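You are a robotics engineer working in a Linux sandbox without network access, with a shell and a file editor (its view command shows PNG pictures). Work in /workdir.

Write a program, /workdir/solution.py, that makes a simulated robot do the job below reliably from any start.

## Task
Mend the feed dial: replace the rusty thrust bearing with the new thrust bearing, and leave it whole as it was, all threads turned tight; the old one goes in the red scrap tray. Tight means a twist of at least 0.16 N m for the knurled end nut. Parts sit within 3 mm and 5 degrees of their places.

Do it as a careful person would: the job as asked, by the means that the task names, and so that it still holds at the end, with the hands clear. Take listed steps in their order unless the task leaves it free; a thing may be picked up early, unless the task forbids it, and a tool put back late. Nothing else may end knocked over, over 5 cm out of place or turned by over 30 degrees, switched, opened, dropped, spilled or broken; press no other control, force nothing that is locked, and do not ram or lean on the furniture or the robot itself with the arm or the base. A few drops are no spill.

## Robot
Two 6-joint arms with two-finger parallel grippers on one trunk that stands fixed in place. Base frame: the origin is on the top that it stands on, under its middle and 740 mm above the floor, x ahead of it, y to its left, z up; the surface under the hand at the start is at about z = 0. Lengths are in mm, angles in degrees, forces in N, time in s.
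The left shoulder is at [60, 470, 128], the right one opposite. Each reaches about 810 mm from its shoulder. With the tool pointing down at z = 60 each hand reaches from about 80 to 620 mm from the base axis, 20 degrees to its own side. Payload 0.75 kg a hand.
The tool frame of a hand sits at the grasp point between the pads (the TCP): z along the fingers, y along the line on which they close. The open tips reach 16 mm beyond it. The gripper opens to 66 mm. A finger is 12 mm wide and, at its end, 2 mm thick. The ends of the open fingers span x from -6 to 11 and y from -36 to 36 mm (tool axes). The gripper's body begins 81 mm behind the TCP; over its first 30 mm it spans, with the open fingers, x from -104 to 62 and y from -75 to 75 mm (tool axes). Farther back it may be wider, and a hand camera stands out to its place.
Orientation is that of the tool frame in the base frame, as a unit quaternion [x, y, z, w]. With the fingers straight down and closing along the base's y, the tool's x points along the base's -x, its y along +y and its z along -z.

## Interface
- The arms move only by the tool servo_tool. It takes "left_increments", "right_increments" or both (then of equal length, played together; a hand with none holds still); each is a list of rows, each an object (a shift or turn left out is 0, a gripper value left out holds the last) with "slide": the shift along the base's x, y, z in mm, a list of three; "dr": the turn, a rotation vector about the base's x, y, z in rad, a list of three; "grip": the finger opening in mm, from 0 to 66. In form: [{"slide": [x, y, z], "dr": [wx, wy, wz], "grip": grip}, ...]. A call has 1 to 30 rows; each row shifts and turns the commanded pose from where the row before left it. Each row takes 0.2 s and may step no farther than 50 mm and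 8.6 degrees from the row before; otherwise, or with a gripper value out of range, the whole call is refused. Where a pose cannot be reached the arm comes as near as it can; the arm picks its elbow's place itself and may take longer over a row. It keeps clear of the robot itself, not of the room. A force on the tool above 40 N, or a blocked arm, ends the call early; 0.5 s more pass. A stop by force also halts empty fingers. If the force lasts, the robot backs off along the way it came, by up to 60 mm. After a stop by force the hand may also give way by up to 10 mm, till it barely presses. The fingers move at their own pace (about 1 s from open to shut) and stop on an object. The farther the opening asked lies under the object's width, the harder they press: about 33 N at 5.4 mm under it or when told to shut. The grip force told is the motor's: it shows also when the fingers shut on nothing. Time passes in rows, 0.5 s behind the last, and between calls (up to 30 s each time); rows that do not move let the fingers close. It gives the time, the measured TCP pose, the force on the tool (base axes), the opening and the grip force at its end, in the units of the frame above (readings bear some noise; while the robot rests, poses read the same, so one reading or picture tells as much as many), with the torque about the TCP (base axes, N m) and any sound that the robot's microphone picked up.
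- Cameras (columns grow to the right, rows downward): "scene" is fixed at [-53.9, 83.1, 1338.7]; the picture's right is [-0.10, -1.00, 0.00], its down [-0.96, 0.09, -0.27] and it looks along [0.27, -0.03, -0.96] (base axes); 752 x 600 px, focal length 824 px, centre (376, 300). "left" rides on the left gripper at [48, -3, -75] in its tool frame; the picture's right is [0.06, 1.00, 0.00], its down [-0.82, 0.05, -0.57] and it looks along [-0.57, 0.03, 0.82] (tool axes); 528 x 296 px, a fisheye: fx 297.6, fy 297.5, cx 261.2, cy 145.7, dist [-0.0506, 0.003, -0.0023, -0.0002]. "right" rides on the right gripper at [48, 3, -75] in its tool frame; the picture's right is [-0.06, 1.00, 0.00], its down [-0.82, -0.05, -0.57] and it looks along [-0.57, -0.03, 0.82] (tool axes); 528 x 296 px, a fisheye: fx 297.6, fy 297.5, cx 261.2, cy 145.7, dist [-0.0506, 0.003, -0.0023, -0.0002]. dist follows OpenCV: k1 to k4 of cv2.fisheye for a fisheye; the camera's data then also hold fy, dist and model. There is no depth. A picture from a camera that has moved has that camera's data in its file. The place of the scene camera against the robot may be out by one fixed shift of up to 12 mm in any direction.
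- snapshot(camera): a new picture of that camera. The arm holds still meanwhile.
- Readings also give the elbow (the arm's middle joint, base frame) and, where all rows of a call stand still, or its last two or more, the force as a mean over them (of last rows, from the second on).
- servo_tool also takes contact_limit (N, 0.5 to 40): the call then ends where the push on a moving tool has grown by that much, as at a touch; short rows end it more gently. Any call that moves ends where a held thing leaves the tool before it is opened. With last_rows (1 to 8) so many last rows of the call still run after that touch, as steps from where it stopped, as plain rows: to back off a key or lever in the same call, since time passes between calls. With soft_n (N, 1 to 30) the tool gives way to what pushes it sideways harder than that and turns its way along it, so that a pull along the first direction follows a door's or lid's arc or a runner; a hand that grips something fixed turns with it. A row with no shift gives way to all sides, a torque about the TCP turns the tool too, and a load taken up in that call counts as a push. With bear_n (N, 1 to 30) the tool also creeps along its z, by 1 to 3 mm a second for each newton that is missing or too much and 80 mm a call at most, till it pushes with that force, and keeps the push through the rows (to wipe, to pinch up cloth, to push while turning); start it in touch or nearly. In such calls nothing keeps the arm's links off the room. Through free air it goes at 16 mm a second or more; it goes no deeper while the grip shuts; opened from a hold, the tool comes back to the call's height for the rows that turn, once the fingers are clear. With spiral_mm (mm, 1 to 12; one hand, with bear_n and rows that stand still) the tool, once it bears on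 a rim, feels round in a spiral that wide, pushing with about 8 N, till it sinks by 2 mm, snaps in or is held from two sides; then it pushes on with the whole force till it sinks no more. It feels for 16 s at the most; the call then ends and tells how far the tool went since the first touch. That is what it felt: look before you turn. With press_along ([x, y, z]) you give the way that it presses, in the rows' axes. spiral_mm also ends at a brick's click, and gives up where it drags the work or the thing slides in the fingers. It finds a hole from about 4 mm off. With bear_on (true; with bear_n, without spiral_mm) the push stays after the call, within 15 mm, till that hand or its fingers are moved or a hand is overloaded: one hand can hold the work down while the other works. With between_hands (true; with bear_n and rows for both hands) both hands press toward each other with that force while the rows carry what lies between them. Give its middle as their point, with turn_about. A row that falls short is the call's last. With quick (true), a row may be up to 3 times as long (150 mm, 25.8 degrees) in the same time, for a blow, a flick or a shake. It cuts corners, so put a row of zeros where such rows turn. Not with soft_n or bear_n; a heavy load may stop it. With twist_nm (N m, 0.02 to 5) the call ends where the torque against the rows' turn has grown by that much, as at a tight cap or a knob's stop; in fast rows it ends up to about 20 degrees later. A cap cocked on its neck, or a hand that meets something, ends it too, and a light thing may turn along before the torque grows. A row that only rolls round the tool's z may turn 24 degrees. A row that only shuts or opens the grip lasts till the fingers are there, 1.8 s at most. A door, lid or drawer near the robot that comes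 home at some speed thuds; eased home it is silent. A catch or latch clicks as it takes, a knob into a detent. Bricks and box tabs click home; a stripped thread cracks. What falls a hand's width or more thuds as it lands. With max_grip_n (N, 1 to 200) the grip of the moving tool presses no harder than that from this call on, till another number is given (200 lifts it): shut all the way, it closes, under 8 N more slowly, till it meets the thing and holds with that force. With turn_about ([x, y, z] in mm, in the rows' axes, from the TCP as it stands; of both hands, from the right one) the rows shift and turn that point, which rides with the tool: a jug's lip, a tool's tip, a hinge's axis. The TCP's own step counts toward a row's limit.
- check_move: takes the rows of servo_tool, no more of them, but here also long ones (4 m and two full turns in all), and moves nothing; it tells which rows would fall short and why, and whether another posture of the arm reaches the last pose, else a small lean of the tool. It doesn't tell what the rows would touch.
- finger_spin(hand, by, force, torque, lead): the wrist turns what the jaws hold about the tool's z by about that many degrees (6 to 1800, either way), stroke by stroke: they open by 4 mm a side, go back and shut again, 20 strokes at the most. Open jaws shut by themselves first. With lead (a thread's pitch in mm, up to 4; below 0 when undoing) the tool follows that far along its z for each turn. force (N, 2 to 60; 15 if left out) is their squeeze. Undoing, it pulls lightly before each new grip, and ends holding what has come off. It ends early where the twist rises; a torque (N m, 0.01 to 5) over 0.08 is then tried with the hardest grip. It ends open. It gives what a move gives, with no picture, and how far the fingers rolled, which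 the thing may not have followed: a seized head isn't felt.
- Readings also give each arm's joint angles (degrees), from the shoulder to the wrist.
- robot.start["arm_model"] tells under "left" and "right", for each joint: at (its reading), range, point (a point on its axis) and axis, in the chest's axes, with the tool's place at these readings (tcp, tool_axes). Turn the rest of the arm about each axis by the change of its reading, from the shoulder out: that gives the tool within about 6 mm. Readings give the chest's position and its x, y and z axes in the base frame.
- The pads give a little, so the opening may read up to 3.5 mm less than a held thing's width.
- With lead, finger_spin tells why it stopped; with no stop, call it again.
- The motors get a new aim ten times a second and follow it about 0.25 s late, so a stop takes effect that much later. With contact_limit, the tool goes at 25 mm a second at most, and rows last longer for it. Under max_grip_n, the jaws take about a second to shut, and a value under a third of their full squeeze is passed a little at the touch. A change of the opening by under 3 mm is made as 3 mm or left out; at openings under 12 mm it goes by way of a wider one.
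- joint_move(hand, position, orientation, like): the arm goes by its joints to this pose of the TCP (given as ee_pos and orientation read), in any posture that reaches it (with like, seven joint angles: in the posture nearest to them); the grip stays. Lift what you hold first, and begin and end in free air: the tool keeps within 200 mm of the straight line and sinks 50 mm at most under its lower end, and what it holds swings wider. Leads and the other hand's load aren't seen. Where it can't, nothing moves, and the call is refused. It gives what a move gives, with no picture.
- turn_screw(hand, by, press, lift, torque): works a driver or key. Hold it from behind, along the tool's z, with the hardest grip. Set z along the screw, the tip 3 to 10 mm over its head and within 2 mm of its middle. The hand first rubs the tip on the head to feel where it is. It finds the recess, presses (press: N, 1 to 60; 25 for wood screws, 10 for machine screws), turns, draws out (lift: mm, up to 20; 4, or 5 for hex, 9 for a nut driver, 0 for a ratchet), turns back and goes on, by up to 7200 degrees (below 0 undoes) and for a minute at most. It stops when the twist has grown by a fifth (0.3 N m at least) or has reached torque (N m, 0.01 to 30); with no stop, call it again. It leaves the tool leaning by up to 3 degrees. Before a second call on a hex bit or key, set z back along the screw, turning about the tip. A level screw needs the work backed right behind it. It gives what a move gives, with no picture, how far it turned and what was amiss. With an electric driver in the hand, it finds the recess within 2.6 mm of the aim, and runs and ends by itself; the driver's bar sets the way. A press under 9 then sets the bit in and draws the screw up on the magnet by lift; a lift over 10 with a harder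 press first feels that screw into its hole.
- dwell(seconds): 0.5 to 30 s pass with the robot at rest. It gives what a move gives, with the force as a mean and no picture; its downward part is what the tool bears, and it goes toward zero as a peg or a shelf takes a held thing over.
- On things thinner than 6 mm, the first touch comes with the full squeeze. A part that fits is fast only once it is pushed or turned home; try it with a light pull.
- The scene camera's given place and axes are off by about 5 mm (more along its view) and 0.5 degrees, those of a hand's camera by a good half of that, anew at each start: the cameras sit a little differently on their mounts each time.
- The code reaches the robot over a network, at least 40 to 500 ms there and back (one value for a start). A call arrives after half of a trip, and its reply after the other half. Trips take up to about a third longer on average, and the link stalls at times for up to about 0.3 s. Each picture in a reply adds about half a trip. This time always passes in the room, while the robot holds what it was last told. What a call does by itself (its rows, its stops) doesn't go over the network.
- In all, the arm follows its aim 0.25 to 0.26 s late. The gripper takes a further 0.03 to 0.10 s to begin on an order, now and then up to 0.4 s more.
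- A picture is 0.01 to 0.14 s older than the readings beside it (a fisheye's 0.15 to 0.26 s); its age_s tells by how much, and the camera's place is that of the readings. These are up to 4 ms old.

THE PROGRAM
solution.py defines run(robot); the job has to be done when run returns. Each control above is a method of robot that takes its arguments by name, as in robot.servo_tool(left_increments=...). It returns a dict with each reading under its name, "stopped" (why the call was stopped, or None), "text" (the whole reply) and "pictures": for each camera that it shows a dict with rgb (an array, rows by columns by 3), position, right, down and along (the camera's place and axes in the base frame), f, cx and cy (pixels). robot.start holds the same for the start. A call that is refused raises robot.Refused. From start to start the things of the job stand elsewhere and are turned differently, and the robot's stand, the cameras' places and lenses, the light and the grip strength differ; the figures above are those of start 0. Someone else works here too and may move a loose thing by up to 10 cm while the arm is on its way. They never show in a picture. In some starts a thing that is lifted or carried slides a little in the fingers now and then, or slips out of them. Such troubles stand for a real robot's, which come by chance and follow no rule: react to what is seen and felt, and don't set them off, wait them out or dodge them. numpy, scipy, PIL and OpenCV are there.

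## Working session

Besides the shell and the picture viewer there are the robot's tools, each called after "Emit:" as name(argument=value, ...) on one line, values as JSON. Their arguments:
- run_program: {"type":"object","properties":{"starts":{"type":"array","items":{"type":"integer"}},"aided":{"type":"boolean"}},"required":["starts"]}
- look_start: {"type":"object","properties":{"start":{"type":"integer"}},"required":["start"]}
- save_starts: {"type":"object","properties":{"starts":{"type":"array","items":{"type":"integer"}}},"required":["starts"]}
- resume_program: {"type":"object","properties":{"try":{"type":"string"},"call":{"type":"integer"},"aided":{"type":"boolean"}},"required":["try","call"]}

Start 0 reads:
clock: 0.0
left_ee_pos: [272.0, 97.4, 318.9]
left_orientation: [0.003, 1.0, 0.008, -0.004]
left_force: [-0.5, -0.5, 0.5]
left_wrist_torque: [-0.04, -0.04, 0.05]
left_width: 66.0
left_finger_force: 0.0
left_joint angles: [60.4, 20.8, 0.0, 43.2, 0.0, 117.0, 60.0]
left_elbow: [140.0, 329.0, 387.0]
right_ee_pos: [269.8, -104.0, 319.3]
right_orientation: [-0.003, 1.0, -0.007, -0.004]
right_force: [-0.2, 0.2, 0.3]
right_wrist_torque: [0.01, 0.01, 0.03]
right_width: 66.0
right_finger_force: 0.1
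right_joint angles: [60.2, 18.8, 0.0, 46.4, 0.0, 115.8, 59.8]
right_elbow: [136.0, -336.9, 393.0]
chest position: [-0.2, -0.3, 128.0]
chest axes: [[1.0, 0.0, 0.0], [0.0, 1.0, 0.0], [0.0, 0.0, 1.0]]
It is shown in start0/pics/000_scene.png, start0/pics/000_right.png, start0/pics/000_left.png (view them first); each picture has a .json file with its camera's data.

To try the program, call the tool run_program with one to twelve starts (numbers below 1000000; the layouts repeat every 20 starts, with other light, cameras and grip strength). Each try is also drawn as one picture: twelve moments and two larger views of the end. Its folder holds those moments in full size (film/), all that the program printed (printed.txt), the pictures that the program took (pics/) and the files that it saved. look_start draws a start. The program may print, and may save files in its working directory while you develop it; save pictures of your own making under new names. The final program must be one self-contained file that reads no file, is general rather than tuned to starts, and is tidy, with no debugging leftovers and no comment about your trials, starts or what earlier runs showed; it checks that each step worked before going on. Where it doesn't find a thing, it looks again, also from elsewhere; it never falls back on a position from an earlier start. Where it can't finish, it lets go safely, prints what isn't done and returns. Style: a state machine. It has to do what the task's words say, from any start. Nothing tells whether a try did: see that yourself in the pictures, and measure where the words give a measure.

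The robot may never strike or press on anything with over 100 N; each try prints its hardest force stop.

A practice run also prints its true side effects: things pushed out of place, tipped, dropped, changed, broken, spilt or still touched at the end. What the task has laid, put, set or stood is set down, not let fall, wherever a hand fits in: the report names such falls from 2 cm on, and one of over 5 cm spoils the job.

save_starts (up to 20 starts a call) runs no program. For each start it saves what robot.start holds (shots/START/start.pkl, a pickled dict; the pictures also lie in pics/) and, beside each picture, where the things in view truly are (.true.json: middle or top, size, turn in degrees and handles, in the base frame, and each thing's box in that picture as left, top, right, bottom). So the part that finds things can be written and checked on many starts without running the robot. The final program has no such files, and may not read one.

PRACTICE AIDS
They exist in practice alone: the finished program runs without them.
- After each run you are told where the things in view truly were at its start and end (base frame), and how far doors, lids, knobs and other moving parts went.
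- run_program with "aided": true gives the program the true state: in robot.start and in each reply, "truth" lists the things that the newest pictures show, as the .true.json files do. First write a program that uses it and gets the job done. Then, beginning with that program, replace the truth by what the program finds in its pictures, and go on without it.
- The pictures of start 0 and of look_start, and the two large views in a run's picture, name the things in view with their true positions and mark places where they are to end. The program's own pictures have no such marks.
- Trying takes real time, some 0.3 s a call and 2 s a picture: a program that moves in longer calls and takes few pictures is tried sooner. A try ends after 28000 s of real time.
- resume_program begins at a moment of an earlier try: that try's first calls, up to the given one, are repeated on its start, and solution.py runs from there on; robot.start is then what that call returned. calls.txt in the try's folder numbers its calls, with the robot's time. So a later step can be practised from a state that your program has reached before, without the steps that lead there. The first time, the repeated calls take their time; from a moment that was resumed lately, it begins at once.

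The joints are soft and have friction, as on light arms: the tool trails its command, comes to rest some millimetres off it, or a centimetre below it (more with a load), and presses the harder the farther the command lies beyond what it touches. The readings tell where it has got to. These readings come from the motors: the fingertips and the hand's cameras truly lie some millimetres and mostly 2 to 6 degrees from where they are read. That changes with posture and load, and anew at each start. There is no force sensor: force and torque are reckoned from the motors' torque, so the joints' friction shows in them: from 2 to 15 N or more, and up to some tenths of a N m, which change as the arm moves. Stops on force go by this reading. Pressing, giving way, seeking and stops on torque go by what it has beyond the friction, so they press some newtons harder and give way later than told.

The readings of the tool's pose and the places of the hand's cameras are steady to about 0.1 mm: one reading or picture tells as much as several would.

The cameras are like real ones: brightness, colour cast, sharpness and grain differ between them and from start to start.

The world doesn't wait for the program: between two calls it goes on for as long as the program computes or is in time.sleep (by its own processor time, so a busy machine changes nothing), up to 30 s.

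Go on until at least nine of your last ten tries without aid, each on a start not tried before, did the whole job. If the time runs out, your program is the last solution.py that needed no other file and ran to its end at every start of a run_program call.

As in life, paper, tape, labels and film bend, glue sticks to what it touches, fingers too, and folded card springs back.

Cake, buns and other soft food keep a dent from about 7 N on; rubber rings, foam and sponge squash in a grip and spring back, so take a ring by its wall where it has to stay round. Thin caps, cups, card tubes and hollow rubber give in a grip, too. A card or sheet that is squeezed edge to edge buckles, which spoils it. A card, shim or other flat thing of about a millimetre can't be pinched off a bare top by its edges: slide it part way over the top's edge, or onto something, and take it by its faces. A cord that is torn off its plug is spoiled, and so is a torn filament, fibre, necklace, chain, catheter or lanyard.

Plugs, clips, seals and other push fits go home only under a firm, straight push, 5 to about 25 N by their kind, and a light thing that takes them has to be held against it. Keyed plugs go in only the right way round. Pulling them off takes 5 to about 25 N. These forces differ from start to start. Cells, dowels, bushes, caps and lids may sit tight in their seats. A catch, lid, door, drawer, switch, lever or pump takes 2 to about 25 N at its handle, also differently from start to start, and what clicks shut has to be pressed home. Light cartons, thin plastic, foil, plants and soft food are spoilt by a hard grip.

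```bash
cd /workdir; ls -laR . | head -50; cat start0/pics/*.json; nproc; free -g; python3 -c "import cv2, scipy, numpy; print(cv2.__version__, scipy.__version__, numpy.__version__)"
```

```text
.:
total 16
drwxr-xr-x  4 agent agent 4096 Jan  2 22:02 .
drwxr-xr-x 22 root  root  4096 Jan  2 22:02 ..
drwxr-xr-x  2 agent agent 4096 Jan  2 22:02 pics
drwxr-xr-x  3 agent agent 4096 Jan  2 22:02 start0

./pics:
total 8
drwxr-xr-x 2 agent agent 4096 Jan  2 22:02 .
drwxr-xr-x 4 agent agent 4096 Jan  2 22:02 ..

./start0:
total 12
drwxr-xr-x 3 agent agent 4096 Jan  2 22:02 .
drwxr-xr-x 4 agent agent 4096 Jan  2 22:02 ..
drwxr-xr-x 2 agent agent 4096 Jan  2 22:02 pics

./start0/pics:
total 1024
drwxr-xr-x 2 agent agent   4096 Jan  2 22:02 .
drwxr-xr-x 3 agent agent   4096 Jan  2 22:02 ..
-rw-r--r-- 1 agent agent    271 Jan  1  1970 000_left.json
-rw-r--r-- 1 agent agent 207404 Jan  1  1970 000_left.png
-rw-r--r-- 1 agent agent    273 Jan  1  1970 000_right.json
-rw-r--r-- 1 agent agent 220215 Jan  1  1970 000_right.png
-rw-r--r-- 1 agent agent    196 Jan  1  1970 000_scene.json
-rw-r--r-- 1 agent agent 594860 Jan  1  1970 000_scene.png
{"position": [223.8, 94.0, 396.2], "right": [-0.0538, 0.9984, 0.0149], "down": [0.8219, 0.0358, 0.5685], "along": [0.5671, 0.0429, -0.8225], "f": 297.6, "cx": 261.2, "cy": 145.7, "fy": 297.5, "dist": [-0.0506, 0.003, -0.0023, -0.0002], "model": "fisheye", "age_s": 0.204}{"position": [221.7, -99.2, 395.1], "right": [0.0546, 0.9984, -0.0153], "down": [0.821, -0.0362, 0.5697], "along": [0.5683, -0.0437, -0.8217], "f": 297.6, "cx": 261.2, "cy": 145.7, "fy": 297.5, "dist": [-0.0506, 0.003, -0.0023, -0.0002], "model": "fisheye", "age_s": 0.217}{"position": [-53.9, 83.1, 1338.7], "right": [-0.0967, -0.9953, 0.0], "down": [-0.9589, 0.0932, -0.2679], "along":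 [0.2667, -0.0259, -0.9634], "f": 824.2, "cx": 376.0, "cy": 300.0, "age_s": 0.105}2
               total        used        free      shared  buff/cache   available
Mem:               3           0           3           0           0           3
Swap:              0           0           0
4.12.0 1.16.1 2.3.5
```

View /workdir/start0/pics/000_scene.png

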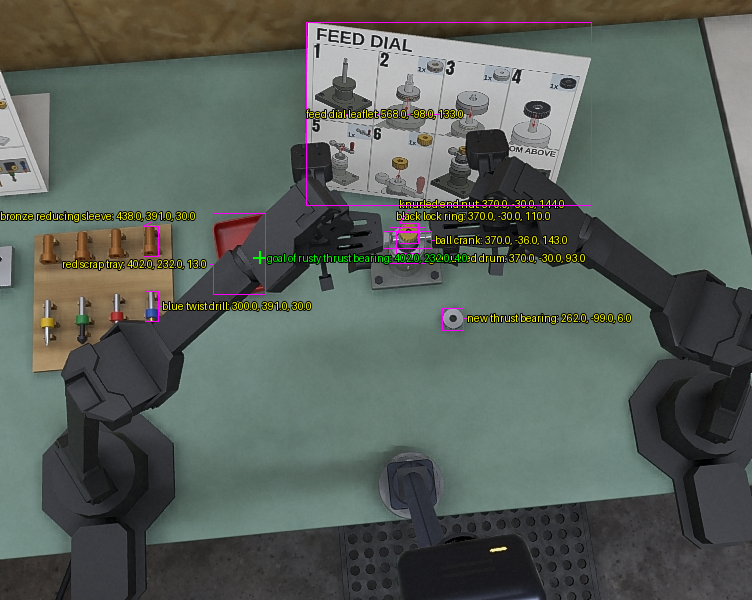

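View /workdir/start0/pics/000_right.png

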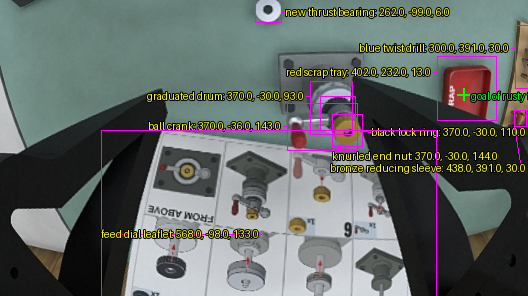

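View /workdir/start0/pics/000_left.png

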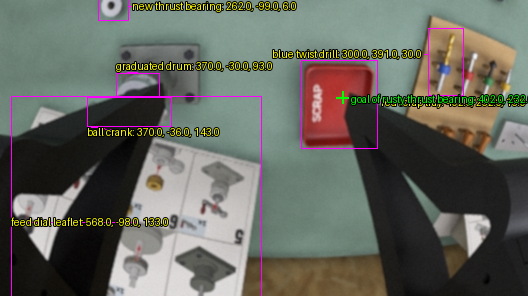

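Emit:
save_starts(starts=[0,1,2,3,4,5,6,7,8,9,10,11,12,13,14,15,16,17,18,19])

```text
shots/0: start.pkl, pics/000_scene.true.json, pics/000_right.true.json, pics/000_left.true.json
shots/1: start.pkl, pics/000_scene.true.json, pics/000_right.true.json, pics/000_left.true.json
shots/2: start.pkl, pics/000_scene.true.json, pics/000_right.true.json, pics/000_left.true.json
shots/3: start.pkl, pics/000_scene.true.json, pics/000_right.true.json, pics/000_left.true.json
shots/4: start.pkl, pics/000_scene.true.json, pics/000_right.true.json, pics/000_left.true.json
shots/5: start.pkl, pics/000_scene.true.json, pics/000_right.true.json, pics/000_left.true.json
shots/6: start.pkl, pics/000_scene.true.json, pics/000_right.true.json, pics/000_left.true.json
shots/7: start.pkl, pics/000_scene.true.json, pics/000_right.true.json, pics/000_left.true.json
shots/8: start.pkl, pics/000_scene.true.json, pics/000_right.true.json, pics/000_left.true.json
shots/9: start.pkl, pics/000_scene.true.json, pics/000_right.true.json, pics/000_left.true.json
shots/10: start.pkl, pics/000_scene.true.json, pics/000_right.true.json, pics/000_left.true.json
shots/11: start.pkl, pics/000_scene.true.json, pics/000_right.true.json, pics/000_left.true.json
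shots/12: start.pkl, pics/000_scene.true.json, pics/000_right.true.json, pics/000_left.true.json
shots/13: start.pkl, pics/000_scene.true.json, pics/000_right.true.json, pics/000_left.true.json
shots/14: start.pkl, pics/000_scene.true.json, pics/000_right.true.json, pics/000_left.true.json
shots/15: start.pkl, pics/000_scene.true.json, pics/000_right.true.json, pics/000_left.true.json
shots/16: start.pkl, pics/000_scene.true.json, pics/000_right.true.json, pics/000_left.true.json
shots/17: start.pkl, pics/000_scene.true.json, pics/000_right.true.json, pics/000_left.true.json
shots/18: start.pkl, pics/000_scene.true.json, pics/000_right.true.json, pics/000_left.true.json
shots/19: start.pkl, pics/000_scene.true.json, pics/000_right.true.json, pics/000_left.true.json
```

```bash
cd /workdir; ls shots/0 shots/0/pics; cat shots/0/pics/000_scene.true.json; echo; cat shots/0/pics/000_right.true.json; echo; python3 -c "
import pickle
s=pickle.load(open('shots/0/start.pkl','rb'))
for k,v in s.items():
    if k=='pictures':
        for c,p in v.items(): print(c,{a:(b if a!='rgb' else b.shape) for a,b in p.items()})
    else: print(k,':',v)
"
```

```text
shots/0:
pics
start.pkl

shots/0/pics:
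000_left.json
000_left.png
000_left.true.json
000_right.json
000_right.png
000_right.true.json
000_scene.json
000_scene.png
000_scene.true.json
{"time_s": 0.0, "things": [{"name": "new thrust bearing", "centre": [262.0, -99.0, 6.0], "size": [34.0, 34.0, 12.0], "yaw": 177.0, "tilt": 0, "foot_top_z": [0.0, 12.0], "box": [442, 308, 463, 330]}, {"name": "graduated drum", "centre": [370.0, -30.0, 93.0], "size": [56.0, 56.0, 22.0], "yaw": -90.0, "tilt": 0, "foot_top_z": [82.0, 104.0], "box": [389, 227, 425, 263]}, {"name": "black lock ring", "centre": [370.0, -30.0, 110.0], "size": [38.0, 38.0, 12.0], "yaw": -90.0, "tilt": 0, "foot_top_z": [104.0, 116.0], "box": [396, 232, 419, 253]}, {"name": "ball crank", "centre": [370.0, -36.0, 143.0], "size": [106.0, 30.0, 54.0], "yaw": -90.0, "tilt": 0, "foot_top_z": [116.0, 170.0], "box": [383, 231, 431, 248]}, {"name": "knurled end nut", "centre": [370.0, -30.0, 144.0], "size": [28.0, 28.0, 18.0], "yaw": -90.0, "tilt": 0, "foot_top_z": [135.0, 153.0], "box": [399, 223, 418, 243]}, {"name": "red scrap tray", "top": [402.0, 232.0, 4.0], "size": [116.0, 86.0], "yaw": 7.0}, {"name": "red scrap tray", "centre": [402.0, 232.0, 13.0], "size": [130.0, 100.0, 25.0], "yaw": -173.0, "tilt": 0, "foot_top_z": [0.0, 25.0], "box": [213, 213, 265, 294]}, {"name": "feed dial leaflet", "centre": [568.0, -98.0, 133.0], "size": [420.0, 193.0, 265.0], "yaw": -103.0, "tilt": 0, "foot_top_z": [0.0, 265.0], "box": [306, 22, 591, 205]}, {"name": "blue twist drill", "centre": [300.0, 391.0, 30.0], "size": [20.0, 20.0, 98.0], "yaw": -90.0, "tilt": 90, "foot_top_z": [20.0, 40.0], "box": [145, 291, 158, 321]}, {"name": "bronze reducing sleeve", "centre": [438.0, 391.0, 30.0], "size": [24.0, 24.0, 46.0], "yaw": -90.0, "tilt": 90, "foot_top_z": [18.0, 42.0], "box":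 [143, 226, 158, 256]}]}
{"time_s": 0.0, "things": [{"name": "new thrust bearing", "centre": [262.0, -99.0, 6.0], "size": [34.0, 34.0, 12.0], "yaw": 177.0, "tilt": 0, "foot_top_z": [0.0, 12.0], "box": [255, -3, 281, 22]}, {"name": "graduated drum", "centre": [370.0, -30.0, 93.0], "size": [56.0, 56.0, 22.0], "yaw": -90.0, "tilt": 0, "foot_top_z": [82.0, 104.0], "box": [310, 81, 352, 134]}, {"name": "black lock ring", "centre": [370.0, -30.0, 110.0], "size": [38.0, 38.0, 12.0], "yaw": -90.0, "tilt": 0, "foot_top_z": [104.0, 116.0], "box": [320, 96, 355, 130]}, {"name": "ball crank", "centre": [370.0, -36.0, 143.0], "size": [106.0, 30.0, 54.0], "yaw": -90.0, "tilt": 0, "foot_top_z": [116.0, 170.0], "box": [287, 103, 357, 150]}, {"name": "knurled end nut", "centre": [370.0, -30.0, 144.0], "size": [28.0, 28.0, 18.0], "yaw": -90.0, "tilt": 0, "foot_top_z": [135.0, 153.0], "box": [332, 114, 362, 146]}, {"name": "red scrap tray", "top": [402.0, 232.0, 4.0], "size": [116.0, 86.0], "yaw": 7.0}, {"name": "red scrap tray", "centre": [402.0, 232.0, 13.0], "size": [130.0, 100.0, 25.0], "yaw": -173.0, "tilt": 0, "foot_top_z": [0.0, 25.0], "box": [437, 56, 496, 120]}, {"name": "feed dial leaflet", "centre": [568.0, -98.0, 133.0], "size": [420.0, 193.0, 265.0], "yaw": -103.0, "tilt": 0, "foot_top_z": [0.0, 265.0], "box": [101, 130, 436, 338]}, {"name": "blue twist drill", "centre": [300.0, 391.0, 30.0], "size": [20.0, 20.0, 98.0], "yaw": -90.0, "tilt": 90, "foot_top_z": [20.0, 40.0], "box": [515, 25, 546, 88]}, {"name": "bronze reducing sleeve", "centre": [438.0, 391.0, 30.0], "size": [24.0, 24.0, 46.0], "yaw": -90.0, "tilt": 90, "foot_top_z": [18.0, 42.0], "box": [514, 110, 526, 126]}]}
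stopped : None
text : clock: 0.0
left_ee_pos: [272.0, 97.4, 318.9]
left_orientation: [0.003, 1.0, 0.008, -0.004]
left_force: [-0.5, -0.5, 0.5]
left_wrist_torque: [-0.04, -0.04, 0.05]
left_width: 66.0
left_finger_force: 0.0
left_joint angles: [60.4, 20.8, 0.0, 43.2, 0.0, 117.0, 60.0]
left_elbow: [140.0, 329.0, 387.0]
right_ee_pos: [269.8, -104.0, 319.3]
right_orientation: [-0.003, 1.0, -0.007, -0.004]
right_force: [-0.2, 0.2, 0.3]
right_wrist_torque: [0.01, 0.01, 0.03]
right_width: 66.0
right_finger_force: 0.1
right_joint angles: [60.2, 18.8, 0.0, 46.4, 0.0, 115.8, 59.8]
right_elbow: [136.0, -336.9, 393.0]
chest position: [-0.2, -0.3, 128.0]
chest axes: [[1.0, 0.0, 0.0], [0.0, 1.0, 0.0], [0.0, 0.0, 1.0]]
clock : 0.0
left_ee_pos : [272.0, 97.4, 318.9]
left_orientation : [0.003, 1.0, 0.008, -0.004]
left_force : [-0.5, -0.5, 0.5]
left_wrist_torque : [-0.04, -0.04, 0.05]
left_width : 66.0
left_finger_force : 0.0
left_joint angles : [60.4, 20.8, 0.0, 43.2, 0.0, 117.0, 60.0]
left_elbow : [140.0, 329.0, 387.0]
right_ee_pos : [269.8, -104.0, 319.3]
right_orientation : [-0.003, 1.0, -0.007, -0.004]
right_force : [-0.2, 0.2, 0.3]
right_wrist_torque : [0.01, 0.01, 0.03]
right_width : 66.0
right_finger_force : 0.1
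right_joint angles : [60.2, 18.8, 0.0, 46.4, 0.0, 115.8, 59.8]
right_elbow : [136.0, -336.9, 393.0]
chest position : [-0.2, -0.3, 128.0]
chest axes : [[1.0, 0.0, 0.0], [0.0, 1.0, 0.0], [0.0, 0.0, 1.0]]
scene {'position': array([ -53.9,   83.1, 1338.7]), 'right': array([-0.0967, -0.9953,  0.    ]), 'down': array([-0.9589,  0.0932, -0.2679]), 'along': array([ 0.2667, -0.0259, -0.9634]), 'f': 824.2, 'cx': 376.0, 'cy': 300.0, 'age_s': 0.105, 'rgb': (600, 752, 3)}
right {'position': array([221.7, -99.2, 395.1]), 'right': array([ 0.0546,  0.9984, -0.0153]), 'down': array([ 0.821 , -0.0362,  0.5697]), 'along': array([ 0.5683, -0.0437, -0.8217]), 'f': 297.6, 'cx': 261.2, 'cy': 145.7, 'fy': 297.5, 'dist': array([-0.0506,  0.003 , -0.0023, -0.0002]), 'model': 'fisheye', 'age_s': 0.217, 'rgb': (296, 528, 3)}
left {'position': array([223.8,  94. , 396.2]), 'right': array([-0.0538,  0.9984,  0.0149]), 'down': array([0.8219, 0.0358, 0.5685]), 'along': array([ 0.5671,  0.0429, -0.8225]), 'f': 297.6, 'cx': 261.2, 'cy': 145.7, 'fy': 297.5, 'dist': array([-0.0506,  0.003 , -0.0023, -0.0002]), 'model': 'fisheye', 'age_s': 0.204, 'rgb': (296, 528, 3)}
arm_model : {'left': {'at': [60.38, 20.79, 0.01, 43.24, 0.04, 117.0, 60.03], 'range': [[-175.0, 175.0], [-104.0, 70.0], [0.0, 0.0], [2.0, 178.0], [-175.0, 175.0], [-105.0, 126.0], [-175.0, 175.0]], 'point': [[60.0, 470.0, -48.0], [60.0, 470.0, 0.0], [60.0, 470.0, 0.0], [140.1, 329.0, 259.4], [229.0, 172.7, 346.9], [273.4, 94.6, 390.7], [272.5, 96.2, 286.0]], 'axis': [[0.0, 0.0, -1.0], [0.8693, 0.4942, 0.0], [0.0, 0.0, 0.0], [0.8693, 0.4942, 0.0], [-0.4443, 0.7815, -0.4379], [0.8695, 0.494, -0.0007], [0.0095, -0.0153, 0.9998]], 'slides': [False, False, False, False, False, False, False], 'tcp': [271.6, 97.6, 191.0], 'tool_axes': [[-0.9999, 0.0056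, 0.0087], [0.0057, 0.9999, 0.0152], [-0.0087, 0.0153, -0.9998]]}, 'right': {'at': [60.21, 18.76, 0.0, 46.4, 0.0, 115.78, 59.85], 'range': [[-175.0, 175.0], [-104.0, 70.0], [0.0, 0.0], [2.0, 178.0], [-175.0, 175.0], [-105.0, 126.0], [-175.0, 175.0]], 'point': [[60.0, -470.0, -48.0], [60.0, -470.0, 0.0], [60.0, -470.0, 0.0], [135.9, -337.3, 264.9], [226.1, -179.8, 349.0], [271.2, -101.1, 391.0], [270.4, -102.6, 286.3]], 'axis': [[0.0, 0.0, 1.0], [-0.8678, 0.4968, 0.0], [0.0, 0.0, 0.0], [-0.8678, 0.4968, 0.0], [0.4509, 0.7875, 0.4201], [-0.8678, 0.4968, 0.0], [-0.0081, -0.0141, -0.9999]], 'slides': [False, False, False, False, False, False, False], 'tcp': [269.7, -103.9, 191.3], 'tool_axes': [[-1.0, -0.0055, 0.0074], [-0.0056, 0.9999, -0.0141], [-0.0073, -0.0141, -0.9999]]}}
```

```bash
cd /workdir; python3 -c "
from PIL import Image
for k in range(5):
    W=Image.new('RGB',(1504,1200))
    for i in range(4):
        W.paste(Image.open(f'shots/{k*4+i}/pics/000_scene.png'),((i%2)*752,(i//2)*600))
    W.save(f'pics/m{k}.png')
"
```

```text
(no output)
```

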